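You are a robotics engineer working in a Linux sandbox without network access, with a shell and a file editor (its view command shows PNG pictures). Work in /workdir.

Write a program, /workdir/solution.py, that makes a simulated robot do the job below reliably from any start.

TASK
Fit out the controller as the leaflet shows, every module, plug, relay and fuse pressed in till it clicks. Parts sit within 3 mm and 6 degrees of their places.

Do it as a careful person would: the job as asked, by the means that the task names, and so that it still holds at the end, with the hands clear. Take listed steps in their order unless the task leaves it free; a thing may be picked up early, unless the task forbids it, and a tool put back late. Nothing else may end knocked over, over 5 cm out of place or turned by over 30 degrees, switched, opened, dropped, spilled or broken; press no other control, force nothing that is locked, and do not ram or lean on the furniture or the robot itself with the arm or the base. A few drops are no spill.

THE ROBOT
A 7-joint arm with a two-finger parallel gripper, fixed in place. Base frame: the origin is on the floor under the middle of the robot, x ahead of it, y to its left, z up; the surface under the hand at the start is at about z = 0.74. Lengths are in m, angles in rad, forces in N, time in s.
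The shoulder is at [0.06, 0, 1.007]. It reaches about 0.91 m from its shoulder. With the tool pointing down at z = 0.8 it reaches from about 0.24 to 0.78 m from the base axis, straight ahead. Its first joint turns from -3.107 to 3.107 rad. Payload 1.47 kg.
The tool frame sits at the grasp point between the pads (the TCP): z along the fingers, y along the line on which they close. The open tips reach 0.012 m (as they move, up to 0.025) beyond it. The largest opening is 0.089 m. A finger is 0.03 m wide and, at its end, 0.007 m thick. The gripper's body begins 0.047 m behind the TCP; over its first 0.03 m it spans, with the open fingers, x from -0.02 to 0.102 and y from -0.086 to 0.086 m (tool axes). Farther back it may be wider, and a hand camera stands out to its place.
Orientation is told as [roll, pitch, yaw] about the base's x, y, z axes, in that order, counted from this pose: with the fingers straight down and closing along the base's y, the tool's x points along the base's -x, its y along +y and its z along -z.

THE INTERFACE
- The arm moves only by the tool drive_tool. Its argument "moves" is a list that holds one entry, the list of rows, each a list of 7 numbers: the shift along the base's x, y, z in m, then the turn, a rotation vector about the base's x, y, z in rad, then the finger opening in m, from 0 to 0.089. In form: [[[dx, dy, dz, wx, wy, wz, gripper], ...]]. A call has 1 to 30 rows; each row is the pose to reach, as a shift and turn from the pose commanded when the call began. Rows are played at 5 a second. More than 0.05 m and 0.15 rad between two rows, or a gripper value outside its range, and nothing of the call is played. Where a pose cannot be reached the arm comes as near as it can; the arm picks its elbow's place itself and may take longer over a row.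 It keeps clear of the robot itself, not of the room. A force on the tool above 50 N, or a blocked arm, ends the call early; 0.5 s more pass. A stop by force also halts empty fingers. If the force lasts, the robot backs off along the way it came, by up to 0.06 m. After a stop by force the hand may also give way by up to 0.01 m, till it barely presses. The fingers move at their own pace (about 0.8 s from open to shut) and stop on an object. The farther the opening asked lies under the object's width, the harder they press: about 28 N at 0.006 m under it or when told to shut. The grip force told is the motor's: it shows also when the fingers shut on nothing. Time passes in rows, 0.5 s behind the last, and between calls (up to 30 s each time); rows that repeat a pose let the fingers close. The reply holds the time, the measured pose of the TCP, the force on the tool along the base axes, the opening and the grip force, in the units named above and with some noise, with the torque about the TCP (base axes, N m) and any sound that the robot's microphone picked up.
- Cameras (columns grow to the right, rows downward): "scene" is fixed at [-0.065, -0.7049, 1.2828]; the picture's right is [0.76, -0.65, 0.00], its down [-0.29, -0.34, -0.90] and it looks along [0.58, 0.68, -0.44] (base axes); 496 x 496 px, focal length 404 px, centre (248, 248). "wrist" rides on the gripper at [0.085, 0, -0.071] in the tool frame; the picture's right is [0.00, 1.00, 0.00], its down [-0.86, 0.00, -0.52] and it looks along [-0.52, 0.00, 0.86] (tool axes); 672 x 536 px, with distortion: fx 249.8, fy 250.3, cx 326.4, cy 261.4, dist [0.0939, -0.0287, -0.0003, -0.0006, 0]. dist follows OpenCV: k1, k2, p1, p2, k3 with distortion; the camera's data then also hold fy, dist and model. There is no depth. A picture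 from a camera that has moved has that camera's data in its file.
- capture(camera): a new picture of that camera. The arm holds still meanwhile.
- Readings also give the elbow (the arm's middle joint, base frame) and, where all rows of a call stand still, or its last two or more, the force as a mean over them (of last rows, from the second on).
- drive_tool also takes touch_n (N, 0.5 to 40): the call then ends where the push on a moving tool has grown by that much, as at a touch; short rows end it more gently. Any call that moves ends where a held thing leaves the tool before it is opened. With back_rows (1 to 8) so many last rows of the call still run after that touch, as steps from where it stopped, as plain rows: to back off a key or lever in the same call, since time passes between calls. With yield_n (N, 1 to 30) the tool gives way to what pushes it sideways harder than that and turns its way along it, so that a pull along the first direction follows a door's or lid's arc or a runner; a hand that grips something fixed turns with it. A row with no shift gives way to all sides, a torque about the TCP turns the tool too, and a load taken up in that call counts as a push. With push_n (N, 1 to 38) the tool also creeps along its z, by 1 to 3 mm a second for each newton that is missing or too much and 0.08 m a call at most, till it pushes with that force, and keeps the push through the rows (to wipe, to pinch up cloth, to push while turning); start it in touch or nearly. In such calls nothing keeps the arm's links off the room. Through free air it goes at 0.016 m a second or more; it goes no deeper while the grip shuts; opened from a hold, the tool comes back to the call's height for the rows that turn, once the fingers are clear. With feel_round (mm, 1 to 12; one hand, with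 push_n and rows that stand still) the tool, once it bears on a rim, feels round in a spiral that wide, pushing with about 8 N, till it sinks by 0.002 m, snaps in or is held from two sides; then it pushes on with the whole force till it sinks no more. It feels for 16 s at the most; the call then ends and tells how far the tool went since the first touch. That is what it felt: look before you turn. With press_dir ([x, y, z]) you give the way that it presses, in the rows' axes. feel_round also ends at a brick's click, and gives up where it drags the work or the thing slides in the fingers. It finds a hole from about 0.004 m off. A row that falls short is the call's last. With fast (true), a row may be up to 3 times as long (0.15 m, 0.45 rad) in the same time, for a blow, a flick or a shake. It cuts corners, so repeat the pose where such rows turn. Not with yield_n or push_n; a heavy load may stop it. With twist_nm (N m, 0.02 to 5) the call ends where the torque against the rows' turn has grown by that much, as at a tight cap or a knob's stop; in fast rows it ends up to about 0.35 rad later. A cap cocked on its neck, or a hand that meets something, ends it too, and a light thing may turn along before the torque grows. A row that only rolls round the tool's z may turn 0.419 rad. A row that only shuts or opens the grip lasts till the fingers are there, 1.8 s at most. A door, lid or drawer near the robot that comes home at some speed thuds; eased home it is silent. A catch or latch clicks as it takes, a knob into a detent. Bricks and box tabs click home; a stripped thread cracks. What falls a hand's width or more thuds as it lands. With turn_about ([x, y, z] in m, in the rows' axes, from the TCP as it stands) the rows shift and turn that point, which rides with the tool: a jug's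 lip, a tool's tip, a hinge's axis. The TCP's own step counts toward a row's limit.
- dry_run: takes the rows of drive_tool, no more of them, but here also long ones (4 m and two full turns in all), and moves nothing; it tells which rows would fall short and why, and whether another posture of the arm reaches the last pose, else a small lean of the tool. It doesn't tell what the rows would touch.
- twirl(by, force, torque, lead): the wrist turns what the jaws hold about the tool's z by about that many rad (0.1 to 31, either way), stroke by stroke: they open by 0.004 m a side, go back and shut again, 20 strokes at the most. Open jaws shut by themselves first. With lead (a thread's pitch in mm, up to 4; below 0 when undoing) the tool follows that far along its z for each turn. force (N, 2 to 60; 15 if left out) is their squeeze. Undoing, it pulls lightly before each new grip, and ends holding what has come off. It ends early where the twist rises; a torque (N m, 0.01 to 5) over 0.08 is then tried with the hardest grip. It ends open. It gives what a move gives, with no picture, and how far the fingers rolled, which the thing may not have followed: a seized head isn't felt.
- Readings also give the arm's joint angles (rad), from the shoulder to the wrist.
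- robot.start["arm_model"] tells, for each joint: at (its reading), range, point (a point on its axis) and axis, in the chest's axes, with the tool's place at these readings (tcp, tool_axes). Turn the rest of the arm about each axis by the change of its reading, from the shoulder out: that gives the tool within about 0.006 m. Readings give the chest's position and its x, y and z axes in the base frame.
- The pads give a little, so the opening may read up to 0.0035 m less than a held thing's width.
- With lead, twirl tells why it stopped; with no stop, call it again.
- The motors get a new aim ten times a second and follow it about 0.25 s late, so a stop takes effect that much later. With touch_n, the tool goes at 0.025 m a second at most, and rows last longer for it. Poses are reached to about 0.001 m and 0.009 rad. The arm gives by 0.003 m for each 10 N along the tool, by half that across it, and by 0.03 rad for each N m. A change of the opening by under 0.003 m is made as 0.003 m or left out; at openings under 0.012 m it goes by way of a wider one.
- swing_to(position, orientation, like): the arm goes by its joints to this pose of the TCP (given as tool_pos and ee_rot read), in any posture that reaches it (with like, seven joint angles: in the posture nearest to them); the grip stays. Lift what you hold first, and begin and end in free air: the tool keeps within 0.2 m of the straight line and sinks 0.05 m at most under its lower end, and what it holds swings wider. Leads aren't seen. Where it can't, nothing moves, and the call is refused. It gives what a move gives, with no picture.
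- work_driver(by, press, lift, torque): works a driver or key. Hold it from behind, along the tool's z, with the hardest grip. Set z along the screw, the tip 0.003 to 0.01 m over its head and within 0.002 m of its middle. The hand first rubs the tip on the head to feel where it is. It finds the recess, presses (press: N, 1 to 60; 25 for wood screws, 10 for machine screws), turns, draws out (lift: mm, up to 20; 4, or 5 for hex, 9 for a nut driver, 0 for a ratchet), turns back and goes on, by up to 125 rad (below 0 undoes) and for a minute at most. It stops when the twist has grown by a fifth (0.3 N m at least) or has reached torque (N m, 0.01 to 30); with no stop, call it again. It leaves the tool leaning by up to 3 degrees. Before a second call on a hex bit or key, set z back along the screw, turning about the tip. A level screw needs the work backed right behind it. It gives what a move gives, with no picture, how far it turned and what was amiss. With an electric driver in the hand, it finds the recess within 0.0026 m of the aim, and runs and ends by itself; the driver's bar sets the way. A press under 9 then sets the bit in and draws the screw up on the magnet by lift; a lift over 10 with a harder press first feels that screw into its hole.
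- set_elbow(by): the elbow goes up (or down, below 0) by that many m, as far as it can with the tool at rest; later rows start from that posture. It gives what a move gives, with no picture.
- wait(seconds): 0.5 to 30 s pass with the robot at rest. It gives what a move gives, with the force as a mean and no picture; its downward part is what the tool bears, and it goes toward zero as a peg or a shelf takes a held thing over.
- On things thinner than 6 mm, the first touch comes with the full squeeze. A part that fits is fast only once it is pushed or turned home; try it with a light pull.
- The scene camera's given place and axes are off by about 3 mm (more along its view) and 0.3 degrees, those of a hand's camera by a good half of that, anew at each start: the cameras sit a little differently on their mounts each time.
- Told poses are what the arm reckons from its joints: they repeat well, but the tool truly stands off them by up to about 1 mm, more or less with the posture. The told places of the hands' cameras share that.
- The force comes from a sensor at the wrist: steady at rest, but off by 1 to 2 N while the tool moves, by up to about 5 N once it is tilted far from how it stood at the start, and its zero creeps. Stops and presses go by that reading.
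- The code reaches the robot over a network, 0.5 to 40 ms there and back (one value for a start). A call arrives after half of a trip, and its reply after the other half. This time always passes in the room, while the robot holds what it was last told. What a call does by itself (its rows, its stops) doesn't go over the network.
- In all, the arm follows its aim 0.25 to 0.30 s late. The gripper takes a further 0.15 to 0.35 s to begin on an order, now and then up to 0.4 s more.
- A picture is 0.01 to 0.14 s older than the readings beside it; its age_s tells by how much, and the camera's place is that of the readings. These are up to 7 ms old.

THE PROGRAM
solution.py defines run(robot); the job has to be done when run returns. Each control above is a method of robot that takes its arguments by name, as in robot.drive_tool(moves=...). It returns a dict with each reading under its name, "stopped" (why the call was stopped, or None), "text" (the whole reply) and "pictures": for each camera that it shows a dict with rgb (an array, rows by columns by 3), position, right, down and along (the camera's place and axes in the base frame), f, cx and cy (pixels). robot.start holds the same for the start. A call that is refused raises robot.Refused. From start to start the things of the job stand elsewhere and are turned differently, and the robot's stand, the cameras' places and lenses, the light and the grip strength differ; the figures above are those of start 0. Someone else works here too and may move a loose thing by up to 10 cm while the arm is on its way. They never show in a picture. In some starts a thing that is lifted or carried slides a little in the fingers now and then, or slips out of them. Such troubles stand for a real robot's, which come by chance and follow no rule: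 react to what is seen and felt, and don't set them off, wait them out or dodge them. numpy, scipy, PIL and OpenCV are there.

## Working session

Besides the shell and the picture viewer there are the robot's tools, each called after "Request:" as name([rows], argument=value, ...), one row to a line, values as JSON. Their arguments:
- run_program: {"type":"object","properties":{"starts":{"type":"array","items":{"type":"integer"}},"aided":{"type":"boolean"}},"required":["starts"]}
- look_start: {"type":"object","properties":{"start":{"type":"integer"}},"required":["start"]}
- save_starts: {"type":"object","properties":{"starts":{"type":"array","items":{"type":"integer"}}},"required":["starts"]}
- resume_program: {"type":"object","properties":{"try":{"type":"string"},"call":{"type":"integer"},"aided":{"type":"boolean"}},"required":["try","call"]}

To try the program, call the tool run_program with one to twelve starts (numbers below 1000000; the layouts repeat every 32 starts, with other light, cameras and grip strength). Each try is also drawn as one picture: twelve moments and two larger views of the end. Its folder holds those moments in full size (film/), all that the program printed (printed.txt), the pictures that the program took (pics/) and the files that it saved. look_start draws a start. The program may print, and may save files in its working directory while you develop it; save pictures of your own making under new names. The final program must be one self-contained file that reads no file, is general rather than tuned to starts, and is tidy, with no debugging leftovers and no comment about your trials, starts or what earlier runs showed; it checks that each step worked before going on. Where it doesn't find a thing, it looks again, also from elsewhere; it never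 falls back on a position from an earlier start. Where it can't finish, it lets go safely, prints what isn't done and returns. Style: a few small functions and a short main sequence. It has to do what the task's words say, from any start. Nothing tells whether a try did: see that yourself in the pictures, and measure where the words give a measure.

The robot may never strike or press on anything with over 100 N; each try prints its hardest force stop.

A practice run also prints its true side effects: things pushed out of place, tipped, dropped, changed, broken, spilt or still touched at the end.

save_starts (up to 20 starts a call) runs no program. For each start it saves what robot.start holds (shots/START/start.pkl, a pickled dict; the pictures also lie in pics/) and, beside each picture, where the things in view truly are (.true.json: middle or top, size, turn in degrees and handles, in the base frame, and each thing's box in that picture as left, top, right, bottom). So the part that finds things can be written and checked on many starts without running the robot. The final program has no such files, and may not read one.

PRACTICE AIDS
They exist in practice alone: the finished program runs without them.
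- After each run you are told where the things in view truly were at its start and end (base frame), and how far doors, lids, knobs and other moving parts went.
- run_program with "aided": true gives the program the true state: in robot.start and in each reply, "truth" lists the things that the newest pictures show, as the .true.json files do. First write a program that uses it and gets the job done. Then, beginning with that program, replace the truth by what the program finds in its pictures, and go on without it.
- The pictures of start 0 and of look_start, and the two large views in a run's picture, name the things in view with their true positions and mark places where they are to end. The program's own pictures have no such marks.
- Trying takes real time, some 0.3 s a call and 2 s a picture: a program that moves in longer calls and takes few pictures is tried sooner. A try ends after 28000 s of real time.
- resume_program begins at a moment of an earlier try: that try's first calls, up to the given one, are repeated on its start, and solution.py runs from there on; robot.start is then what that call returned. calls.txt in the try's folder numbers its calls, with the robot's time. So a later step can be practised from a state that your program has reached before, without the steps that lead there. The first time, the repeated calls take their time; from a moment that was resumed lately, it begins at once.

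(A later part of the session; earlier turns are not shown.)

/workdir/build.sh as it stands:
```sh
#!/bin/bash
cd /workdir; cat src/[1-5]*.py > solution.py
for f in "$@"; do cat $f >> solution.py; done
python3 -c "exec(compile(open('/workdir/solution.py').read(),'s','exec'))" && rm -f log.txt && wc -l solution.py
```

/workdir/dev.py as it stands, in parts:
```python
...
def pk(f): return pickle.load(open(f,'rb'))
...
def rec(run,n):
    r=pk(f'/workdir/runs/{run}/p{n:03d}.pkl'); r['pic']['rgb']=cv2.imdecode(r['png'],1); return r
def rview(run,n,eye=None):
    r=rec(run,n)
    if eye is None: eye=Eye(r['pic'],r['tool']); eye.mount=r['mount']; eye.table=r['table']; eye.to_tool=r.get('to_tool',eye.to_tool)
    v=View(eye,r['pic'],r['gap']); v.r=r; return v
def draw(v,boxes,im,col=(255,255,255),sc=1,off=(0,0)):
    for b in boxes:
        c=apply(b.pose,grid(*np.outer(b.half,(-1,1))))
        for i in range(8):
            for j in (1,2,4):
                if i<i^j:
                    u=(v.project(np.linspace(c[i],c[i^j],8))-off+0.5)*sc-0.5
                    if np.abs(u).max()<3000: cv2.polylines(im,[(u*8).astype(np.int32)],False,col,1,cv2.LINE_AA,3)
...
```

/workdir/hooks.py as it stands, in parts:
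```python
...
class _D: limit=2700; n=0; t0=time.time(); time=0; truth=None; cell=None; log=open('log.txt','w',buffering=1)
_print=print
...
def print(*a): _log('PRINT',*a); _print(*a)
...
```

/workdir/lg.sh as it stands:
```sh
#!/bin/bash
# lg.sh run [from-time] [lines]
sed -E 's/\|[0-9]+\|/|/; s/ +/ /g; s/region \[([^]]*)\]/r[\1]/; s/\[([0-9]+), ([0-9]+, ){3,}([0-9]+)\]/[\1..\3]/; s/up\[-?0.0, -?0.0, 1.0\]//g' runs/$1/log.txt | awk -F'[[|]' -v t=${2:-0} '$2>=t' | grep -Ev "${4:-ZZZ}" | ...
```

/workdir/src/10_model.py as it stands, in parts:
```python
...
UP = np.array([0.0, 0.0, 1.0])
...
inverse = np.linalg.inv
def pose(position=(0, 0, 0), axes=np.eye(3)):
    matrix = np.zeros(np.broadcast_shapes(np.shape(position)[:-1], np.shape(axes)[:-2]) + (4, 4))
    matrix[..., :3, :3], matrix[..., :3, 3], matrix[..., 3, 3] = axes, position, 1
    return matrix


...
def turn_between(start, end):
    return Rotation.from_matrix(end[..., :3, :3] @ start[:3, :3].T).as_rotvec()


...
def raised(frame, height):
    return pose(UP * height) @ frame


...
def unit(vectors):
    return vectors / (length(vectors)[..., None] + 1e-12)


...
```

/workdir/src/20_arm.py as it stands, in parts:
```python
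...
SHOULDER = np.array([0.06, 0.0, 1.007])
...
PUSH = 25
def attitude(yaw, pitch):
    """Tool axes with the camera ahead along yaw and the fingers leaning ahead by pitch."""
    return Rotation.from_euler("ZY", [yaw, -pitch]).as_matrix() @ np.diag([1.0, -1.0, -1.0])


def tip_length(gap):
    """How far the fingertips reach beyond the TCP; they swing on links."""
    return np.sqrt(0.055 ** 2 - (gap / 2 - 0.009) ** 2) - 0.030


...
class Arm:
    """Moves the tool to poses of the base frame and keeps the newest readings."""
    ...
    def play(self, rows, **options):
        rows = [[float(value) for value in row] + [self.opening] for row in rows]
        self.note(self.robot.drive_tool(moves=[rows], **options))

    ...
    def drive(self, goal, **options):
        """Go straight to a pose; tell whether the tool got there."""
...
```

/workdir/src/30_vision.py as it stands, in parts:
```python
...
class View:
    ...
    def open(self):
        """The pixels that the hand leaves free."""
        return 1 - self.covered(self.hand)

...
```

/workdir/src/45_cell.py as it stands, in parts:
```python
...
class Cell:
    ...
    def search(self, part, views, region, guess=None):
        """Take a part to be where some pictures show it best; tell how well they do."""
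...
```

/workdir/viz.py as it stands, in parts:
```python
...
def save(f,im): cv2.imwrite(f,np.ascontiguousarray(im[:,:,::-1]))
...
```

```bash
cd /workdir; pkill -f "sleep 10"; pkill -f "ps -eo"; sort -t: -k1 -n mem.log | tail -2; awk '{print $NF}' mem.log | sort -n | tail -1; rm -rf runs/019*/pics; ./lg.sh 019_start33 56 42 'find|refine'
```

```text
486:python3.13 482:python3.13 481:python3.13 481:python3.13 used 2927
489:python3.13 481:python3.13 419:python3.13 351:python3.13 used 2995
3088
[80|p19] drive fell short [ 0.1 0.1 37.4] [-0.3 -0.2 -0.2] [0.8 0.2 0.4] stopped in row 1: th
[80|p19] PRINT power module: the hand did not get where it should
[81|p19] EXAMINE power module lost
[97|p22] EXAMINE power module doubtful
[113|p25] MOVE power module seat from [748.7 287.3 767.8] yaw24  axis 1 lean 15 twist -0.0 tip [ 5.9 0. -6.7]
[123|p27] held (array([ 0.6, -0.7, -0. ]), [0.24, 0.48], ' ERR[-0.8 -0.9 -0.5] dyaw0 tilt0')
[123|p27] gripped 0.048 28.1
[128|p28] slide 1.0 [0.2 0. 0.1] [-0. 0.2 -0. ] ERR[-0.1 -1.2 -0. ] dyaw0 tilt0
[131|p28] drive fell short [-0.1 0.2 8.5] [ 0. -0.5 0. ] [ 1.9 0.2 -2.7] stopped in row 1: th
[136|p28] press {'feel_round': 5} snaps 1 went [ 1.9 0.2 -8.4] [0.8 0.1 0.3]
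[145|p28] drive fell short [ 0.2 -0.4 3.3] [0.1 0.1 0. ] [ 0.2 -0.5 1.1] stopped in row 2: th
[148|p28] press {'yield_n': 3} snaps 0 went [-4.1 -0.9 -0.2] [ 2. -0.1 2.7]
[150|p28] MOVE processor module seat from [ 724.8 -251.4 768. ] yaw-25  axis 1 lean 5 twist 0.1 tip [ 0.5 0. -6. ]
[161|p30] held (array([-0.7, -0.9, -0. ]), [0.45, 0.38], ' ERR[-1.5 -0.9 0.6] dyaw0 tilt0')
[161|p30] gripped 0.0401 28.1
[166|p31] slide 1.0 [-0.6 -0. -0.5] [-0. -0.2 0. ] ERR[-1. -0.9 -0.4] dyaw0 tilt0
[168|p31] drive fell short [0.7 0.4 6.7] [-0.1 -0.1 -0. ] [ 1. 0.1 -1.5] stopped in row 2: th
[174|p31] press {'feel_round': 5} snaps 1 went [ 0. -0.3 -7.5] [ 2. -0.1 -0.2]
[182|p31] drive fell short [0.1 0.1 3.1] [0. 0. 0.1] [0.2 0. 1. ] stopped in row 2: th
[186|p31] press {'yield_n': 3} snaps 0 went [ 0.1 0. -0.2] [9.5 0.4 2. ]
[188|p31] MOVE input module seat from [656.8 351.7 768. ] yaw10  axis 1 lean 0 twist 0.4 tip [-0. 0. -8.]
[199|p33] held (array([-0. , -1.2, -0. ]), [0.53, 0.46], ' ERR[-0.7 -1.2 0.5] dyaw0 tilt0')
[199|p33] gripped 0.0281 28.0
[206|p34] slide 1.0 [0.2 0. 0.1] [-0. 0.1 -0. ] ERR[-0.8 -1. 0.4] dyaw0 tilt0
[208|p34] drive fell short [1.5 0.1 6.2] [ 0.2 -0.1 0.1] [ 2.5 -0.2 -1.7] stopped in row 2: th
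[227|p34] press {'feel_round': 5} snaps 0 went [-0.4 1.2 -2.7] [ 2.4 -14.3 0. ]
[232|p35] slide 1.0 [0.4 0.1 0.4] [ 0. -0. 0.] ERR[-0.6 -1.2 0.3] dyaw-0 tilt1
[235|p35] drive fell short [0.4 0.4 7.9] [-0.2 0.1 -0.2] [ 2. -0.1 -1.1] stopped in row 1: th
[239|p35] press {'feel_round': 5} snaps 1 went [ 1.3 -0.1 -8. ] [ 0.7 -0.3 0. ]
[247|p35] drive fell short [-0.4 -0.2 3.2] [ 0.1 0.2 -0.1] [ 0. -0.1 1.3] stopped in row 2: th
[251|p35] press {'yield_n': 3} snaps 0 went [-3.2 -0.1 -0.1] [ 2.6 -0.4 3.3]
[253|p35] MOVE output module seat from [ 786.1 -349.8 768. ] yaw16  axis 1 lean 35 twist -0.9 tip [8.7 0. 8.5]
[264|p37] held (array([-0.4, -0.3, -0. ]), [0.52, 0.54], ' ERR[-0.9 -0.7 0.5] dyaw0 tilt0')
[264|p37] gripped 0.0281 27.9
[268|p38] slide 1.0 [-0.3 0. 0.3] [-0. -0.3 0. ] ERR[-1.2 -1.2 0.2] dyaw-0 tilt1
[274|p38] drive fell short [0.1 0.1 8.1] [ 0.1 -0.1 -0.2] [ 1.9 0.1 -1.3] stopped in row 1: th
[283|p38] press {'feel_round': 5} snaps 0 went [-2.4 -0.1 -6.5] [ 0.6 0.4 -0.3]
[288|p39] slide 1.0 [-0. -0. -0.1] [-0. -0.1 0. ] ERR[-0.6 -1.3 -1. ] dyaw0 tilt1
[291|p39] drive fell short [ 1.4 -0.1 5.5] [ 0.2 -0.2 0. ] [ 2.2 0. -3. ] stopped in row 2: th
[300|p39] press {'feel_round': 5} snaps 0 went [-3.1 -1. -4.7] [ 0.7 0.2 -0.5]
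[304|p40] slide 1.0 [ 0. -0. -0.1] [ 0. 0. -0.] ERR[-0.2 -0.7 -1.1] dyaw0 tilt1
[307|p40] drive fell short [0.7 0.2 7.3] [ 0. -0.2 0. ] [ 1.1 0. -1.5] stopped in row 1: th
```

```bash
cd /workdir && grep -n "PRINT" runs/019_start43/log.txt | head -2;  grep -n "PRINT" runs/019_start36/log.txt | head -3
```

```text
131:[559|541|p50] PRINT yellow plug: the hand did not get where it should
144:[603|574|p57] PRINT yellow plug: the hand did not get where it should
210:[800|820|p85] PRINT relay: the fingers did not shut on it squarely
237:[907|917|p102] PRINT relay: the hand did not get where it should
249:[949|947|p109] PRINT relay: the hand did not get where it should
```

```bash
cd /workdir && cat > ttr.py <<'E'
from dev import *
run,name=sys.argv[1:3]; last=None
for f in sorted(glob.glob(f'runs/{run}/p*.pkl')):
    r=pk(f); ts=[(t['centre'],t['yaw'],t['tilt']) for t in r['truth'] or [] if name in t['name']]
    if ts and ts!=last: print(f[-7:-4],ts); last=ts
E
python3 ttr.py 019_start33 processor | head -20; ./lg.sh 019_start33 307 30 'find|refine|gripped|held'
```

```text
001 [([0.727, -0.252, 0.771], -115.0, 0)]
031 [([0.644, 0.048, 0.801], -90.0, 0)]
032 [([0.644, 0.048, 0.79], -90.0, 3)]
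035 [([0.644, 0.052, 0.792], -90.0, 8)]
058 [([0.645, 0.053, 0.792], -90.0, 8)]
068 [([0.645, 0.053, 0.791], -90.0, 8)]
071 [([0.646, 0.053, 0.791], -90.0, 8)]
090 [([0.646, 0.052, 0.791], -90.0, 8)]
[307|p40] drive fell short [0.7 0.2 7.3] [ 0. -0.2 0. ] [ 1.1 0. -1.5] stopped in row 1: th
[312|p40] press {'feel_round': 5} snaps 1 went [ 0.6 -0.2 -7.8] [ 0.4 -0.2 0.1]
[320|p40] drive fell short [-0.2 -0.7 3.2] [0.2 0. 0.2] [ 0.2 -0.2 1. ] stopped in row 3: th
[324|p40] press {'yield_n': 3} snaps 0 went [-4.3 0.8 0. ] [ 2.4 -0.5 2.9]
[325|p40] MOVE analogue module seat from [ 675.9 -378.6 768. ] yaw-17  axis 1 lean 5 twist -0.3 tip [ 0.5 0. -6. ]
[340|p43] slide 1.0 [ 0.1 -0. 0.2] [ 0. -0. 0.] ERR[-0.1 -1.3 0.3] dyaw-0 tilt0
[344|p43] drive fell short [0.7 0.1 6.8] [-0.1 -0.2 -0.1] [ 2.2 -0.2 -1.4] stopped in row 2: th
[363|p43] press {'feel_round': 5} snaps 0 went [-0.1 0.2 -3.1] [ 3. -3. 1.2]
[368|p44] slide 1.0 [0.3 0. 0.4] [ 0. -0.1 0. ] ERR[-0.3 -1. 0.4] dyaw-0 tilt0
[372|p44] drive fell short [0.6 0. 7.2] [ 0.1 -0.1 -0.1] [ 1.3 0.1 -1.4] stopped in row 2: th
[381|p44] press {'feel_round': 5} snaps 1 went [-0.4 0. -6.2] [ 3.6 -0.2 -1.1]
[390|p44] drive fell short [1. 0.2 4.4] [ 0.1 -0.4 0. ] [0.6 0.1 0.9] stopped in row 2: th
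[394|p44] press {'yield_n': 3} snaps 0 went [-2.1 0.8 -1.5] [2.1 0.4 3.9]
[395|p44] drive fell short [-2.3 -0.2 -3.6] [-0.1 0.4 0. ] [0.5 0. 0.2] stopped in row 3: th
[395|p44] MOVE bus module seat from [657.1 213.6 767.7] yaw15  axis 1 lean 0 twist 0.1 tip [-0. 0. -8.]
[413|p47] slide 1.0 [-0.1 0. -2.5] [ 0. -0.2 0. ] ERR[-0.4 -0.7 0. ] dyaw0 tilt0
[418|p47] drive fell short [0.7 0.2 6.4] [ 0.1 -0. 0.2] [ 2.2 -0.4 -0.8] stopped in row 1: th
[436|p47] press {'feel_round': 5} snaps 1 went [ 2.5 -0.1 -7.8] [1. 0.5 0. ]
[444|p47] drive fell short [ 0.3 -0.1 3.3] [-0.1 0. -0. ] [0.3 0.3 0.9] stopped in row 2: th
[448|p47] press {'yield_n': 3} snaps 0 went [-4.5 1.2 0. ] [ 2.3 -0.1 3. ]
[449|p47] MOVE supply plug seat from [ 515.3 -227.4 753. ] yaw12  axis 1 lean 0 twist -0.7 tip [0. 0. 0.]
[464|p50] slide 1.0 [0.8 0. 0.7] [ 0. 0.2 -0. ] ERR[-0.8 -1.3 0.6] dyaw-0 tilt0
[466|p50] drive fell short [1.3 0.4 8.2] [-0. -0.4 -0.2] [1. 0. 0.7] stopped in row 2: th
[474|p50] press {'feel_round': 5} snaps 1 went [-1. -1.3 -7.7] [1.7 0.3 0.3]
[481|p50] drive fell short [ 0.1 -0.1 3.5] [ 0.1 -0.3 0.2] [0.1 0.2 1.2] stopped in row 2: th
[485|p50] press {'yield_n': 3} snaps 0 went [-3.7 -0.7 -0.5] [2.1 0.9 2.9]
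[486|p50] MOVE memory key seat from [472.6 427.2 753. ] yaw-19  axis 1 lean 0 twist 1.1 tip [ 4. 0. -2.]
[502|p53] slide 1.0 [-0.8 -0. -0.7] [-0. -0.5 0. ] ERR[-1.7 -0.8 -1. ] dyaw0 tilt0
[506|p53] drive fell short [-0.6 0.5 10.9] [-0.2 0.2 0. ] [ 0.1 -0.1 1.1] stopped in row 1: th
[509|p54] slide 1.0 [-0.1 -0. -0.1] [-0. -0.2 0. ] ERR[-1.5 -0.9 -0.4] dyaw-0 tilt0
```

```bash
cd /workdir && ./lg.sh 019_start43 535 24; echo; ./lg.sh 019_start36 785 46 'ZZZ' | grep -v "refine.*ERR"
```

```text
[541|p49] drive fell short [0.4 0.6 3.5] [ 0.2 -0.1 0.1] [ 0.2 -0.2 0.6] stopped in row 2: th
[545|p49] press {'yield_n': 3} snaps 0 went [-2.5 0.8 -0.4] [ 2.1 -0.8 3.6]
[547|p49] MOVE yellow plug seat from [ 657.4 -228.6 752.7] yaw13  axis 1 lean 5 twist -0.6 tip [0. 0. 0.]
[552|p50] refine yellow plug [0.82, 0.87] moved [-0.2 -0.4 -0. ] ERR[ 0.2 0.1 -0.3] dyaw1 tilt0 
[559|p50] drive fell short [ 0.7 -1.5 3.5] [-0. -0.3 0.1] [ 0.2 -0.9 0.4] stopped in row 2: th
[559|p50] PRINT yellow plug: the hand did not get where it should
[560|p50] EXAMINE yellow plug lost
[579|p53] find yellow plug [51, 52, 53] r[0.657, -0.229, 0.258] 0.83 [ 657.3 -228.8 753. ] yaw13  ERR[0.3 0.2 0. ] dyaw0 tilt0
[579|p53] refine yellow plug [0.86, 0.8] moved [ 0.1 -0.2 -0.5] ERR[ 0.4 0.1 -0.5] dyaw0 tilt0 
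[579|p53] refine relay [0.56, 0.82] moved [-0.3 0.3 0.2] ERR[ 0.3 -0. 0.2] dyaw1 tilt0 
[579|p53] refine relay [0.49, 0.85] moved [ 0.6 -0.1 0.1] ERR[ 0.5 -0.3 0.1] dyaw1 tilt0 
[579|p53] refine 4 A fuse [0.55, 0.76] moved [ 0. -0.5 -0.5] 
[579|p53] EXAMINE yellow plug doubtful
[592|p56] find yellow plug [54, 55, 56] r[0.657, -0.229, 0.048] 0.85 [ 657.3 -228.9 753. ] yaw14  ERR[0.3 0.1 0. ] dyaw1 tilt0
[592|p56] refine yellow plug [0.88, 0.83] moved [ 0. 0. -0.2] ERR[ 0.4 0.1 -0.2] dyaw1 tilt0 
[592|p56] MOVE yellow plug seat from [ 657.4 -228.9 752.8] yaw14  axis 1 lean 5 twist -0.6 tip [0. 0. 0.]
[598|p57] refine yellow plug [0.81, 0.87] moved [-0.1 0. -0.1] ERR[ 0.3 0.2 -0.2] dyaw0 tilt0 
[603|p57] drive fell short [ 0.6 -1.4 3.6] [ 0.1 -0.3 -0.2] [-2. -1.3 9.2] None
[603|p57] PRINT yellow plug: the hand did not get where it should
[605|p57] EXAMINE yellow plug lost
[624|p60] find yellow plug [58, 59, 60] r[0.657, -0.229, 0.258] 0.83 [ 657.4 -228.6 753. ] yaw14  ERR[0.4 0.4 0. ] dyaw1 tilt0
[624|p60] refine yellow plug [0.86, 0.81] moved [ 0. -0.1 -0.3] ERR[ 0.4 0.3 -0.3] dyaw1 tilt0 
[624|p60] refine relay [0.56, 0.84] moved [0. 0.2 0.3] ERR[0.3 0.2 0.5] dyaw1 tilt0 
[624|p60] refine relay [0.49, 0.85] moved [0.1 0.2 0.2] ERR[ 0.6 -0.1 0.3] dyaw0 tilt0 

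[786|p83] press {'yield_n': 3} snaps 0 went [-3.4 -1. -0.3] [1.2 0.6 3.1]
[788|p83] MOVE relay seat from [ 445.6 -163.8 758.2] yaw10  axis 1 lean 5 twist -0.6 tip [ 0.3 0. -4. ]
[798|p85] held (array([ 0. , -0.2, -0. ]), [-0.3, -0.09], ' ERR[ 11.6 -58. -0.1] dyaw-6 tilt0')
[800|p85] PRINT relay: the fingers did not shut on it squarely
[801|p85] EXAMINE relay lost
[817|p88] find relay [86, 87, 88] r[0.461, -0.164, 0.225] 0.29 [536.6 44.7 779. ] yaw-91 up[-0.08, 0.14, -0.99] ERR[102.6 150.7 21. ] dyaw-108 tilt0
[817|p88] SURVEY
[854|p98] leaflet 1.8 [745.4 19.2 739.9] yaw2 
[854|p98] refine 1 A fuse [0.38, 0.69] moved [0.2 0.4 0.2] 
[854|p98] refine 2 A fuse [0.49, 0.49] moved [-0.2 -0.3 -0.2] 
[854|p98] refine 4 A fuse [0.43, 0.72] moved [0.4 0.4 0.5] 
[854|p98] find relay [89..98] r[0.589, -0.007, 0.339] 0.69 [ 433.5 -107.3 758. ] yaw-163  ERR[-0.5 -1.3 0. ] dyaw180 tilt0
[854|p98] MOVE relay seat from [ 433.5 -107.3 758. ] yaw17  axis 1 lean 5 twist -0.6 tip [ 0.3 0. -4. ]
[867|p100] held (array([ 0.2, -0.5, -0. ]), [0.17, 0.49], ' ERR[-0.5 -0.8 -1. ] dyaw0 tilt0')
[867|p100] gripped 0.0219 28.1
[871|p101] slide 1.0 [ 0. 0. -0.1] [0. 0.2 0. ] ERR[-0.2 -0.9 -0.1] dyaw0 tilt0
[875|p101] drive fell short [0.4 0.2 8.6] [ 0. -0.1 0.2] [-0.3 1.4 0.7] stopped in row 1: th
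[884|p101] press {'feel_round': 5} snaps 1 went [-1.9 0.1 -8. ] [ 3.3 1.7 -5.9]
[891|p101] drive fell short [1. 0.1 4.7] [ 0.1 -0.2 0. ] [-0.2 0.7 -0.2] stopped in row 2: th
[895|p101] press {'yield_n': 3} snaps 0 went [-3. -1.1 -0.4] [2. 0.7 2.6]
[896|p101] MOVE relay seat from [ 598. -231.9 758.2] yaw-21  axis 1 lean 5 twist -0.0 tip [0.5 0. 6. ]
[907|p102] drive fell short [ 1.1 -1.1 6.3] [ 0.4 -0.3 -0.2] [-0.1 0.2 0.7] stopped in row 3: th
[907|p102] PRINT relay: the hand did not get where it should
[908|p102] EXAMINE relay lost
[923|p105] find relay [103, 104, 105] r[0.598, -0.232, 0.258] 0.59 [ 598. -231.8 758. ] yaw-22  ERR[-1. -0.8 0. ] dyaw0 tilt0
[923|p105] refine 1 A fuse [0.4, 0.68] moved [0.2 0.2 0.1] 
[923|p105] refine 4 A fuse [0.36, 0.71] moved [0.3 0.2 0.2] 
[923|p105] EXAMINE relay doubtful
[938|p108] find relay [106, 107, 108] r[0.598, -0.232, 0.048] 0.69 [ 597.8 -231.8 758. ] yaw159  ERR[-1.2 -0.8 0. ] dyaw-179 tilt0
[938|p108] MOVE relay seat from [ 597.9 -231.8 758.2] yaw-21  axis 1 lean 5 twist -0.0 tip [0.5 0. 6. ]
[949|p109] drive fell short [-0. -0.5 6.9] [ 0.3 -0.1 -0. ] [-0.2 0. 0. ] stopped in row 2: th
[949|p109] PRINT relay: the hand did not get where it should
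[950|p109] EXAMINE relay lost
[965|p112] find relay [110, 111, 112] r[0.598, -0.232, 0.258] 0.58 [ 597.9 -231.9 758. ] yaw159  ERR[-1.1 -0.9 0. ] dyaw-179 tilt0
```

```bash
cd /workdir && cat > t2.py <<'E'
from dev import *
ims=[]
for run,n in (('019_start43',50),('019_start43',51)):
    v=rview(run,n); im=np.ascontiguousarray(v.rgb[236:536,0:672]); im=np.clip(255*(im/255.)**0.55,0,255).astype(np.uint8); im=cv2.resize(im,None,fx=1.8,fy=1.8,interpolation=cv2.INTER_CUBIC)
    draw(v,v.hand[1:8:2]+v.hand[8:9],im,(255,0,255),1.8,(0,236)); ims.append(im); print(v.r['gap'])
viz.save('v/a.png',np.vstack(ims))
E
python3 t2.py; ls runs/019_start43/film | head -20
```

```text
0.0248
0.0888
00_0s.png
01_34s.png
02_80s.png
03_132s.png
04_185s.png
05_278s.png
06_390s.png
07_535s.png
08_737s.png
09_863s.png
10_1008s.png
11_1138s.png
```

View /workdir/v/a.png

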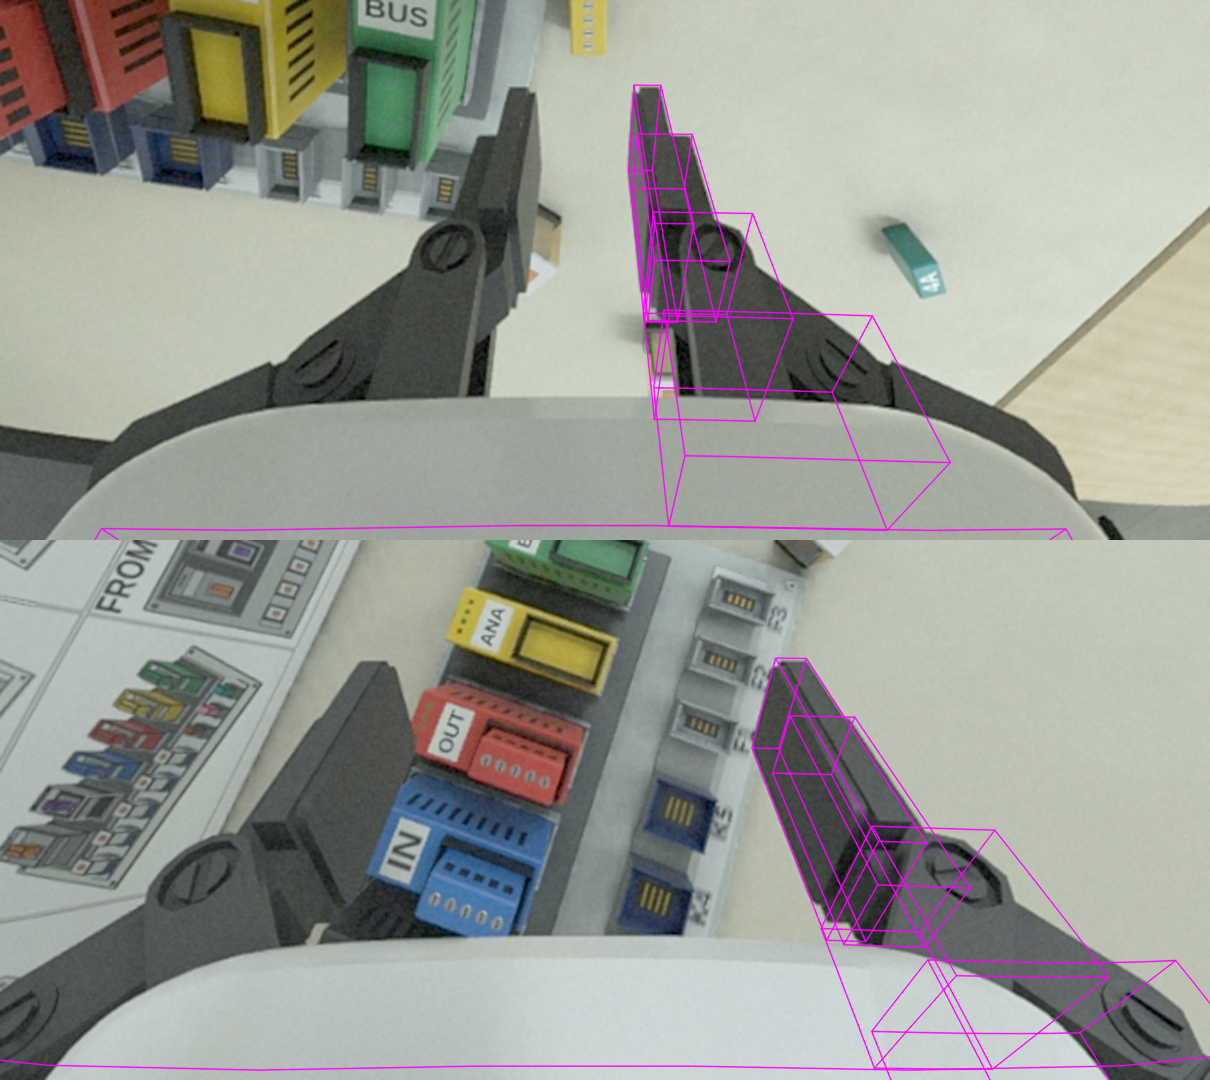

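```bash
cd /workdir && cat > t2.py <<'E'
from dev import *
def back(v,px,x):
    p=cv2.undistortPoints(np.array(px,float)[:,None],v.eye.lens,v.eye.distortion)[:,0]; C=inverse(v.tool)@v.camera
    d=np.c_[p,np.ones(len(p))]@C[:3,:3].T; return C[:3,3]+d*((x-C[0,3])/d[:,:1])
v=rview('019_start43',50); gap=v.r['gap']
pts=(np.array([(695,135),(720,222),(745,228),(760,265),(820,315),(880,362),(1000,405),(1055,445),(1078,495),(718,250),(840,358)])+0.5)/1.8-0.5+(0,236)
for x in (0.006,0.009,0.015):
    P=back(v,pts,x); print(x,[(round((p[1]-gap/2)*1000),round((tip_length(gap)-p[2])*1000)) for p in P])
print(tip_length(gap))
for run,n in (('019_start43',27),('019_start43',20)): print(rec(run,n)['gap'])
E
python3 t2.py; python3 - <<'E'
from dev import *
from PIL import Image
ims=[]
for f in ('03_132s','06_390s','07_535s','08_737s'):
    im=Image.open(f'runs/019_start43/film/{f}.png').convert('RGB'); print(im.size); ims.append(np.array(im))
viz.save('v/a.png',np.hstack(ims[1:]))
E
```

```text
0.006 [(15, 9), (15, 34), (20, 36), (20, 43), (27, 52), (33, 59), (47, 64), (51, 68), (50, 73), (13, 40), (27, 58)]
0.009 [(14, 12), (14, 37), (19, 38), (19, 45), (26, 54), (31, 60), (45, 65), (48, 69), (47, 74), (12, 43), (26, 60)]
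0.015 [(12, 18), (12, 41), (16, 42), (16, 49), (23, 57), (28, 63), (40, 67), (44, 71), (43, 76), (10, 47), (23, 62)]
0.024894808497707685
0.0281
0.0481
(640, 400)
(640, 400)
(640, 400)
(640, 400)
```

View /workdir/v/a.png

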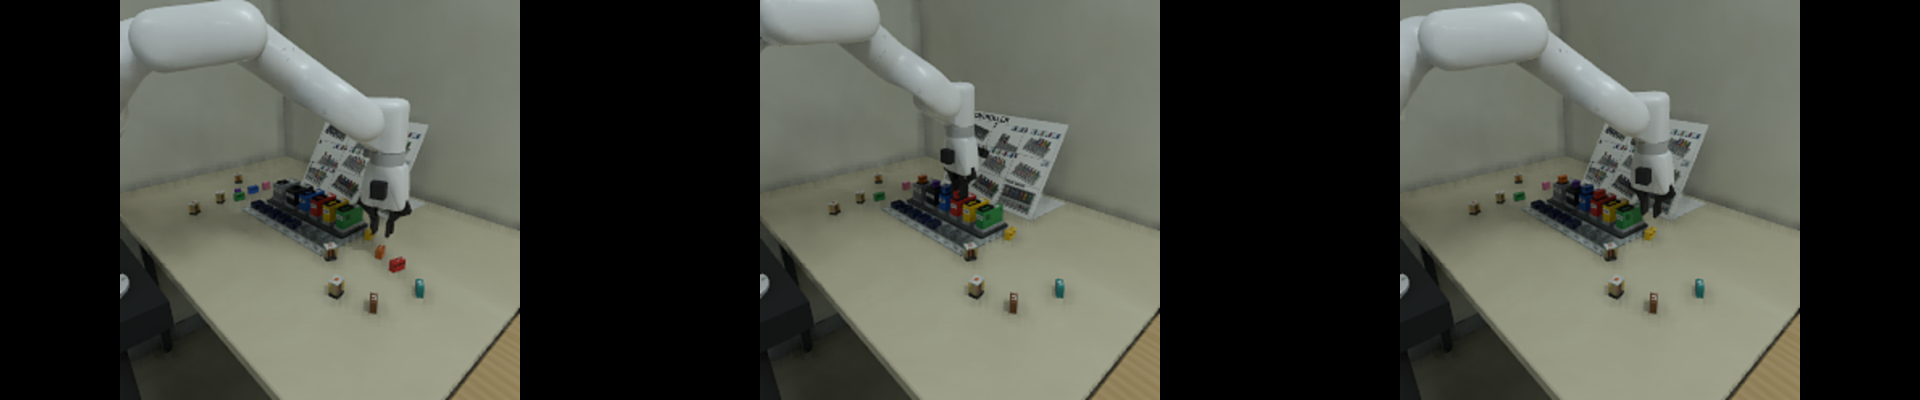

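```bash
cd /workdir && cat > tpf.py <<'E'
import glob,re,sys,numpy as np
from collections import defaultdict
S=defaultdict(list)
for f in sorted(glob.glob(sys.argv[1]+'/log.txt')):
    for l in open(f):
        l=re.sub(' +',' ',l)
        if 'MOVE' in l: name=re.search(r'MOVE (.*?) (seat|to)',l).group(1)
        if 'fell short' in l: df=np.array(re.search(r'short \[([^]]*)\]',l).group(1).split(),float)
        if "press {'feel" in l: ins=np.array(' '.join(re.findall(r'\[([^]|]*)\]',l)).split(),float)
        if "press {" in l and 'feel' not in l:
            v=np.array(' '.join(re.findall(r'\[([^]|]*)\]',l)).split(),float); sn=int(re.search(r'snaps (\d)',l)[1])
            S[name.split()[-1]].append(np.r_[df[2],v,sn])
            if abs(v[3:5]).max()>5 or sn or df[2]+v[2]>4 or v[2]<-2.5: print(f[5:16],l[:6],name,df,v,sn)
np.set_printoptions(precision=1,suppress=True,linewidth=200)
for k,v in S.items(): print(k,len(v),np.median(v,0),np.std(v,0))
E
python3 tpf.py 'runs/01[89]*'; grep -n "yield\|press" exp[5-7].py | head -20
```

```text
018_start37 [142|1 processor module [-0.2 -0.   3.1] [ 0.2  0.  -0.4  8.9  0.1  1.9] 0
018_start37 [566|5 relay [-0.1  0.3  3.9] [-3.9 -1.2  0.2  2.2 -0.2  2.6] 0
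018_start37 [644|6 relay [-0.1 -0.7  5.1] [-2.  -0.4 -1.   2.5  0.1  2.4] 0
018_start37 [678|6 relay [-0.3 -0.1  3.9] [-3.4  0.1  0.3  2.4 -0.4  2.7] 0
018_start39 [201|2 processor module [ 0.8 -0.   3.6] [-0.4  0.3 -0.3  9.2  0.8  1.6] 0
018_start39 [697|7 relay [0.8 0.  4.8] [-3.4 -1.  -0.3  1.7  0.3  2.6] 0
018_start39 [734|7 relay [ 0.2 -0.2  4.3] [-3.3 -0.8  0.3  1.7  0.4  2.7] 0
018_start39 [772|7 relay [-0.6 -0.1  5.2] [-2.1  0.4 -0.6  1.8 -0.3  2.4] 0
018_start39 [812|8 relay [-0.2 -0.8  5. ] [-2.3  0.9 -0.6  1.9 -0.2  2.4] 0
018_start39 [852|8 relay [-0.1  0.4  5.2] [-2.2  0.6 -0.6  2.1  0.2  2.4] 0
018_start40 [693|6 relay [ 0.2 -0.5  4.5] [-3.  -0.5 -0.1  2.   0.6  2.7] 0
018_start40 [728|7 relay [0.6 0.1 3.9] [-3.5 -0.6  0.2  2.4  0.1  2.9] 0
018_start40 [769|7 relay [0.1 0.3 5.2] [-2.1 -0.3 -1.   1.9 -0.2  2.8] 0
018_start40 [804|7 relay [0.  0.2 4.1] [-3.1 -0.1  0.   2.   0.3  3. ] 0
018_start40 [840|8 relay [-0.2  0.4  4.2] [-3.5  0.4 -0.1  2.   0.3  3.3] 0
019_start33 [186|2 processor module [0.1 0.1 3.1] [ 0.1  0.  -0.2  9.5  0.4  2. ] 0
019_start34 [282|3 processor module [0.  0.  3.2] [ 0.3  0.1 -0.3  9.   0.5  2. ] 0
019_start34 [717|7 relay [0.3 0.6 5.6] [-2.7 -0.4 -1.3  2.6  0.8  3.1] 0
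019_start34 [752|7 relay [-0.2  0.1  4.3] [-3.2 -0.9  0.   2.6  0.4  1.9] 0
019_start34 [789|7 relay [-0.1  0.2  4.1] [-3.4 -0.7  0.3  2.5  0.5  2.6] 0
019_start34 [826|8 relay [0.2 0.1 4.6] [-3.6  0.2 -0.3  2.2 -0.3  2.3] 0
019_start34 [866|8 relay [0.6 0.4 4.6] [-2.7  0.2 -0.5  2.4  0.4  1.8] 0
019_start35 [253|3 processor module [0.1 0.  3.4] [-0.1  0.  -0.1  8.7  0.9  2.1] 0
019_start35 [994|9 relay [-0.  -0.1  5.2] [-2.9 -0.7 -0.7  2.1 -0.2  2.3] 0
019_start35 [1029| relay [ 0.2 -0.   4.2] [-3.4 -0.7  0.   1.5 -0.1  3.6] 0
019_start35 [1096| relay [ 0.4 -0.   4.6] [-3.2 -0.1 -0.1  1.1  0.8  2.7] 0
019_start35 [1138| relay [-0.2 -0.1  5.4] [-1.7  0.7 -0.9  1.7  0.5  2.1] 0
019_start35 [1175| relay [-0.1  0.3  4. ] [-2.8  0.4  0.2  1.9 -0.3  3. ] 0
019_start36 [786|8 relay [0.5 0.8 4.6] [-3.4 -1.  -0.3  1.2  0.6  3.1] 0
019_start36 [895|9 relay [1.  0.1 4.7] [-3.  -1.1 -0.4  2.   0.7  2.6] 0
019_start42 [275|4 processor module [-0.   0.8  3.2] [ 0.  -0.1 -0.2  8.4  0.5  1.7] 0
019_start42 [803|8 relay [-0.1 -0.1  4.2] [-3.1 -1.   0.1  2.2  0.5  2.7] 0
019_start42 [842|8 relay [ 0.5 -0.8  5.1] [-3.1 -0.3 -0.8  2.2  0.8  2.5] 0
019_start42 [877|9 relay [-0.3 -0.5  4.1] [-3.9 -0.4  0.1  2.1  0.6  2.8] 0
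019_start42 [911|9 relay [-0.3 -0.   4.2] [-3.4 -0.1 -0.1  2.   0.   2.4] 0
019_start42 [951|9 relay [ 0.3 -0.4  4.5] [-2.7  0.3 -0.4  1.8 -0.1  2.3] 0
019_start44 [614|6 relay [ 0.1 -0.2  4.5] [-3.  -0.6 -0.3  2.1 -0.2  3. ] 0
019_start44 [660|6 relay [0.9 0.3 3.9] [-3.5 -0.5  0.2  1.6  0.1  2.9] 0
019_start44 [698|6 relay [-0.5 -0.1  4.2] [-3.1  0.1 -0.1  2.1 -0.1  3.3] 0
019_start45 [204|2 processor module [-0.1  0.3  3.1] [-0.1  0.1 -0.2  8.8  1.   1.9] 0
019_start45 [1163| relay [-0.3  0.   5.1] [-1.7 -0.5 -0.9  1.6  0.2  3.5] 0
019_start45 [1203| relay [-0.  -0.4  5.2] [-2.5 -0.1 -1.1  1.1 -0.2  2.7] 0
019_start45 [1283| relay [0.5 0.  3.9] [-3.   0.   0.2  0.8 -0.4  2.7] 0
019_start45 [1324| relay [-0.1  0.4  4.5] [-3.2  0.5 -0.3  0.7 -0.3  2.4] 0
module 71 [ 3.3 -3.4  0.1 -0.2  2.2 -0.1  3.3  0. ] [0.5 1.2 0.6 0.5 2.1 0.5 0.7 0. ]
plug 49 [ 3.1 -3.3  0.3  0.   2.1 -0.1  3.2  0. ] [0.3 0.4 0.7 0.3 0.5 0.4 0.4 0. ]
key 10 [ 3.  -3.7 -0.3 -0.1  2.   0.1  2.9  0. ] [0.2 0.5 0.2 0.2 0.5 0.3 0.4 0. ]
relay 42 [ 4.5 -3.1 -0.2 -0.2  2.   0.1  2.7  0. ] [0.5 0.6 0.5 0.4 0.5 0.4 0.4 0. ]
fuse 24 [ 3.  -3.5  0.9  0.1  2.2 -0.4  2.8  0. ] [0.3 0.5 0.3 0.3 0.7 0.6 0.5 0. ]
exp5.py:15:    arm.play([np.zeros(6)]*2,push_n=24,press_dir=[0,0,-1],feel_round=5)
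exp5.py:26:        snapped = press_on_top(cell, part) or snapped
exp6.py:14:        arm.press(feel_round=5)
exp6.py:18:            arm.press()
exp7.py:13:        arm.press(feel_round=5)
exp7.py:16:            arm.press(yield_n=1); _log('   turned',np.degrees(turn_between(t,arm.tool)))
exp7.py:19:            press_flat(cell,part)
exp7.py:20:            _tilt(cell,'pressed')
```

```bash
cd /workdir && awk '$2>176 && $2<190' runs/019_start33/calls.txt; cat > exp9.py <<'E'
def run(robot):
    arm=Arm(robot); t0=arm.tool; arm.opening=0.012
    def show(tag): _print(tag,(arm.tool-t0)[:3,3]*1000,np.degrees(turn_between(t0,arm.tool)),arm.force,np.array(_D.reply['torque'])*1000,arm.gap,_D.reply['time'])
    def tilt():
        r=robot.capture(camera='wrist'); _print([(t['centre'],t['tilt']) for t in r['truth'] if 'processor' in t['name']])
    show('start'); tilt()
    for name,opt in (('plain',{}),('yield',dict(yield_n=3))):
        for k in range(2):
            arm.play([np.zeros(6)]*4,push_n=PUSH,press_dir=[0,0,-1],**opt); show(name+' press')
        arm.play([np.zeros(6)]*5,push_n=2,press_dir=[0,0,-1]); show(name+' ease'); tilt()
        arm.aim=arm.tool; arm.drive(raised(arm.tool,0.02)); show('up'); tilt()
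        arm.drive(raised(t0,0.02)); arm.drive(raised(t0,-0.003),touch_n=3); show('down')
E
./build.sh hooks.py exp9.py
```

```text
126 176.2 s drive_tool
127 177.3 s drive_tool
128 178.7 s drive_tool
129 179.6 s swing_to
130 180.6 s wait
131 182.3 s drive_tool
132 184.5 s drive_tool
133 186.0 s drive_tool
134 187.2 s drive_tool
135 188.1 s drive_tool
1434 solution.py
```

Request:
resume_program(try="019_start33", call=131, aided=true)

```text
start 33: the program ran to its end; ended at 199 s after 17 calls; force stops 0; side effects: plc cpu is still touched; picture: runs/020_start33/film.png
truly, at the start (base frame, m): grey power module middle [0.786, 0.333, 0.771], turned -66.0 degrees; orange supply plug middle [0.516, -0.227, 0.753], turned -77.0 degrees; black processor module middle [0.727, -0.252, 0.771], turned -115.0 degrees; purple memory key middle [0.473, 0.427, 0.753], turned -109.0 degrees; blue input module middle [0.659, 0.352, 0.771], turned -80.0 degrees; blue terminal plug middle [0.565, 0.309, 0.753], turned -84.0 degrees; red output module middle [0.788, -0.349, 0.771], turned -75.0 degrees; red terminal plug middle [0.463, -0.27, 0.753], turned -102.0 degrees; yellow analogue module middle [0.678, -0.379, 0.771], turned -107.0 degrees; yellow terminal plug middle [0.589, -0.335, 0.753], turned -114.0 degrees; green bus module middle [0.66, 0.215, 0.771], turned -76.0 degrees; green terminal plug middle [0.574, 0.232, 0.753], turned -59.0 degrees; plug-in relay middle [0.413, 0.32, 0.758], turned -84.0 degrees; plug-in relay middle [0.394, -0.168, 0.758], turned -114.0 degrees; plug-in relay middle [0.405, 0.258, 0.758], turned -86.0 degrees; plug-in relay middle [0.366, -0.239, 0.758], turned -54.0 degrees
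truly, at the end (base frame, m): grey power module middle [0.646, 0.116, 0.787], turned -90.0 degrees; orange supply plug middle [0.516, -0.227, 0.753], turned -77.0 degrees; black processor module middle [0.646, 0.048, 0.787], turned -90.0 degrees; purple memory key middle [0.473, 0.427, 0.753], turned -109.0 degrees; blue input module middle [0.659, 0.352, 0.771], turned -80.0 degrees; blue terminal plug middle [0.565, 0.309, 0.753], turned -84.0 degrees; red output module middle [0.788, -0.349, 0.771], turned -75.0 degrees; red terminal plug middle [0.463, -0.27, 0.753], turned -102.0 degrees; yellow analogue module middle [0.678, -0.379, 0.771], turned -107.0 degrees; yellow terminal plug middle [0.589, -0.335, 0.753], turned -114.0 degrees; green bus module middle [0.66, 0.215, 0.771], turned -76.0 degrees; green terminal plug middle [0.574, 0.232, 0.753], turned -59.0 degrees; plug-in relay middle [0.413, 0.32, 0.758], turned -84.0 degrees; plug-in relay middle [0.394, -0.168, 0.758], turned -114.0 degrees; plug-in relay middle [0.405, 0.258, 0.758], turned -86.0 degrees; plug-in relay middle [0.366, -0.239, 0.758], turned -54.0 degrees
start [0. 0. 0.] [0. 0. 0.] [0.2 0.  1. ] [  0. 110.   0.] 0.0125 182.3
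[([0.646, 0.048, 0.787], 0)]
plain press [ 0.4  0.3 -0.4] [0. 0. 0.] [-13.   -1.   25.7] [-70. 610. -30.] 0.0127 183.7
plain press [ 0.5  0.3 -0.4] [-0.   0.1  0. ] [-12.6  -1.1  24.5] [-70. 580. -30.] 0.0127 185.1
plain ease [0.5 0.2 0. ] [0. 0. 0.] [ 0.3 -0.2  2.3] [ 10. 100. -10.] 0.0125 186.6
[([0.646, 0.048, 0.787], 0)]
up [ 0.1  0.4 18.6] [0. 0. 0.] [0.6 0.  0.3] [  0.  90. -10.] 0.0125 187.6
[([0.646, 0.048, 0.787], 0)]
down [ 0.  -0.3 -0.3] [0. 0. 0.] [ 0.3 -0.1  1.1] [ 20. 100. -20.] 0.0125 190.3
yield press [ 0.  -0.3 -0.6] [0. 0. 0.] [-6.8 -0.7 23.6] [-10. 420. -10.] 0.0127 191.7
yield press [ 0.4  0.9 -0.8] [ 0.  -0.4  0. ] [-2.8  1.1 24. ] [ 40. 220. -80.] 0.0079 193.7
yield ease [-3.6 -0.9 -0.1] [-0.   0.5  0. ] [ 1.3 -0.3  3.2] [ 10.  40. -10.] 0.0113 195.2
[([0.646, 0.048, 0.787], 0)]
up [-5.1 -0.9 17.8] [-0.   0.8  0.1] [ 0.5 -0.1  0.3] [ 20.  90. -10.] 0.0115 196.2
[([0.646, 0.048, 0.787], 0)]
down [ 0.  -0.1 -0.1] [-0.   0.2  0. ] [ 0.4 -0.3  1. ] [ 40.  90. -10.] 0.0115 198.9
```

```bash
cd /workdir && cat > exp9.py <<'E'
def run(robot):
    arm=Arm(robot); t0=arm.tool; arm.opening=0.012
    def show(tag): _print(tag,(arm.tool-t0)[:3,3]*1000,arm.force)
    for place in (None,(0.54,0.132,0.766),(0.54,-0.178,0.766),(0.646,-0.166,0.766)):
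        if place:
            arm.drive(raised(arm.tool,0.06)); t0=pose(place,attitude(0,0))@pose(-UP*tip_length(0.012)); t0[0,3]+=0.012*(place[0]<0.6)
            arm.drive(raised(t0,0.11)); arm.drive(raised(t0,0.02)); arm.drive(raised(t0,-0.003),touch_n=3); t0=arm.tool
        for slope in (0.3,0.5):
            d=(-UP-slope*unit((arm.tool[:3,3]-SHOULDER)*(1,1,0))).tolist()
            arm.play([np.zeros(6)]*8,push_n=PUSH,press_dir=d); show(f'{place} {slope} press')
            arm.play([np.zeros(6)]*5,push_n=2,press_dir=d); show('   ease')
            arm.aim=arm.tool; arm.drive(raised(t0,0.01)); arm.drive(raised(t0,-0.003),touch_n=3)
    arm.drive(raised(arm.tool,0.06))
E
./build.sh hooks.py exp9.py; python3 - <<'E'
import glob,re,numpy as np
from collections import defaultdict
S=defaultdict(list)
for f in sorted(glob.glob('runs/01[89]*/log.txt')):
    for l in open(f):
        l=re.sub(' +',' ',l)
        if 'MOVE' in l: name=re.search(r'MOVE (.*?) (seat|to)',l).group(1)
        if 'fell short' in l: df=np.array(re.search(r'short \[([^]]*)\]',l).group(1).split(),float)
        if "press {'feel" in l and not ('33' in f and 'key' in name): S[name.split()[-1],int(re.search(r'snaps (\d)',l)[1])].append(np.r_[df[2],np.array(' '.join(re.findall(r'\[([^]|]*)\]',l)).split(),float)])
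np.set_printoptions(precision=1,suppress=True,linewidth=200)
for k,v in sorted(S.items()): print(k,len(v),np.median(v,0),np.min(v,0),np.max(v,0))
E
```

```text
1435 solution.py
('fuse', 1) 24 [ 7.1 -0.2  0.  -7.8  0.1  0.1  0.9] [ 5.2 -2.2 -0.5 -8.6 -1.2 -0.8 -0.6] [ 8.3  0.1  1.8 -6.5  1.2  1.   1.8]
('key', 0) 1 [ 8.2 -5.6 -4.1 -2.4  6.4  1.1  2. ] [ 8.2 -5.6 -4.1 -2.4  6.4  1.1  2. ] [ 8.2 -5.6 -4.1 -2.4  6.4  1.1  2. ]
('key', 1) 10 [ 7.1 -0.1  0.3 -7.6  0.5  0.1  1. ] [ 5.1 -1.1 -0.1 -9.6 -0.5 -0.6  0.1] [ 8.6  0.7  1.3 -6.5  1.2  0.7  2.1]
('module', 0) 16 [ 7.4 -1.5 -0.1 -5.1  1.4  0.1  0.1] [  5.5  -5.4  -1.   -7.1  -0.4 -14.3  -2.2] [16.2  0.6  1.2 -2.7 15.   2.6  5.6]
('module', 1) 71 [ 7.8  0.   0.  -7.9  0.6  0.1 -0.4] [ 5.5 -2.6 -1.1 -9.  -1.9 -1.2 -2.6] [ 9.3  2.5  1.  -4.9  3.6  1.5  1.6]
('plug', 1) 49 [ 7.  -0.3  0.1 -7.6  0.1  0.1  0.9] [ 4.1 -2.7 -1.8 -8.4 -1.4 -0.8 -0.3] [ 8.6  0.6  2.1 -4.5  1.7  1.1  1.8]
('relay', 0) 1 [ 7.  -2.1  0.7 -2.8  2.3  0.1  2.8] [ 7.  -2.1  0.7 -2.8  2.3  0.1  2.8] [ 7.  -2.1  0.7 -2.8  2.3  0.1  2.8]
('relay', 1) 42 [ 8.  -1.4 -0.3 -7.5  0.3  0.2  0.6] [ 6.  -2.8 -2.  -8.4 -1.5 -1.  -5.9] [ 9.2  0.2  1.  -6.2  3.3  1.7  2.4]
```

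Request:
resume_program(try="019_start33", call=131)

```text
start 33: the program ran to its end; ended at 250 s after 45 calls; force stops 0; side effects: none; picture: runs/021_start33/film.png
truly, at the start (base frame, m): grey power module middle [0.786, 0.333, 0.771], turned -66.0 degrees; orange supply plug middle [0.516, -0.227, 0.753], turned -77.0 degrees; black processor module middle [0.727, -0.252, 0.771], turned -115.0 degrees; purple memory key middle [0.473, 0.427, 0.753], turned -109.0 degrees; blue input module middle [0.659, 0.352, 0.771], turned -80.0 degrees; blue terminal plug middle [0.565, 0.309, 0.753], turned -84.0 degrees; red output module middle [0.788, -0.349, 0.771], turned -75.0 degrees; red terminal plug middle [0.463, -0.27, 0.753], turned -102.0 degrees; yellow analogue module middle [0.678, -0.379, 0.771], turned -107.0 degrees; yellow terminal plug middle [0.589, -0.335, 0.753], turned -114.0 degrees; green bus module middle [0.66, 0.215, 0.771], turned -76.0 degrees; green terminal plug middle [0.574, 0.232, 0.753], turned -59.0 degrees; plug-in relay middle [0.413, 0.32, 0.758], turned -84.0 degrees; plug-in relay middle [0.394, -0.168, 0.758], turned -114.0 degrees; plug-in relay middle [0.405, 0.258, 0.758], turned -86.0 degrees; plug-in relay middle [0.366, -0.239, 0.758], turned -54.0 degrees
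truly, at the end (base frame, m): grey power module middle [0.646, 0.116, 0.787], turned -90.0 degrees; orange supply plug middle [0.516, -0.227, 0.753], turned -77.0 degrees; black processor module middle [0.646, 0.048, 0.787], turned -90.0 degrees; purple memory key middle [0.473, 0.427, 0.753], turned -109.0 degrees; blue input module middle [0.659, 0.352, 0.771], turned -80.0 degrees; blue terminal plug middle [0.565, 0.309, 0.753], turned -84.0 degrees; red output module middle [0.788, -0.349, 0.771], turned -75.0 degrees; red terminal plug middle [0.463, -0.27, 0.753], turned -102.0 degrees; yellow analogue module middle [0.678, -0.379, 0.771], turned -107.0 degrees; yellow terminal plug middle [0.589, -0.335, 0.753], turned -114.0 degrees; green bus module middle [0.66, 0.215, 0.771], turned -76.0 degrees; green terminal plug middle [0.574, 0.232, 0.753], turned -59.0 degrees; plug-in relay middle [0.413, 0.32, 0.758], turned -84.0 degrees; plug-in relay middle [0.394, -0.168, 0.758], turned -114.0 degrees; plug-in relay middle [0.405, 0.258, 0.758], turned -86.0 degrees; plug-in relay middle [0.366, -0.239, 0.758], turned -54.0 degrees
None 0.3 press [-0.3  0.1 -0.3] [-3.6 -0.6 27.6]
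   ease [ 0.1  0.1 -0.3] [0.  0.  2.7]
None 0.5 press [-0.9 -0.1 -0.4] [ 5.1 -0.1 25.2]
   ease [-0.4  0.1 -0.3] [-1.  -0.1  3.9]
(0.54, 0.132, 0.766) 0.3 press [-0.3  0.1 -0.1] [-5.5 -2.1 27.4]
   ease [0.1 0.  0. ] [ 0.4 -0.2  0.8]
(0.54, 0.132, 0.766) 0.5 press [-0.2 -0.1 -0.2] [ 0.3  0.  28.5]
   ease [0.4 0.1 0. ] [ 0.  -0.3  2.9]
(0.54, -0.178, 0.766) 0.3 press [ 0.  -0.1 -0.1] [-4.2  1.7 27.9]
   ease [0.1 0.  0. ] [0.5 0.  1.1]
(0.54, -0.178, 0.766) 0.5 press [ 0.   0.4 -0.2] [ 1.7  0.6 27.3]
   ease [ 0.7 -0.3 -0.2] [-0.3  0.   2.9]
(0.646, -0.166, 0.766) 0.3 press [-2.2 -0.2 -5.1] [-5.5  0.5 27.7]
   ease [-2.1  0.3 -5.1] [ 1.4 -0.6  2.3]
(0.646, -0.166, 0.766) 0.5 press [-1.6 -0.1 -5.2] [ 4.4 -1.4 25.6]
   ease [-1.3  0.  -5.3] [1.3 0.2 3.9]
```

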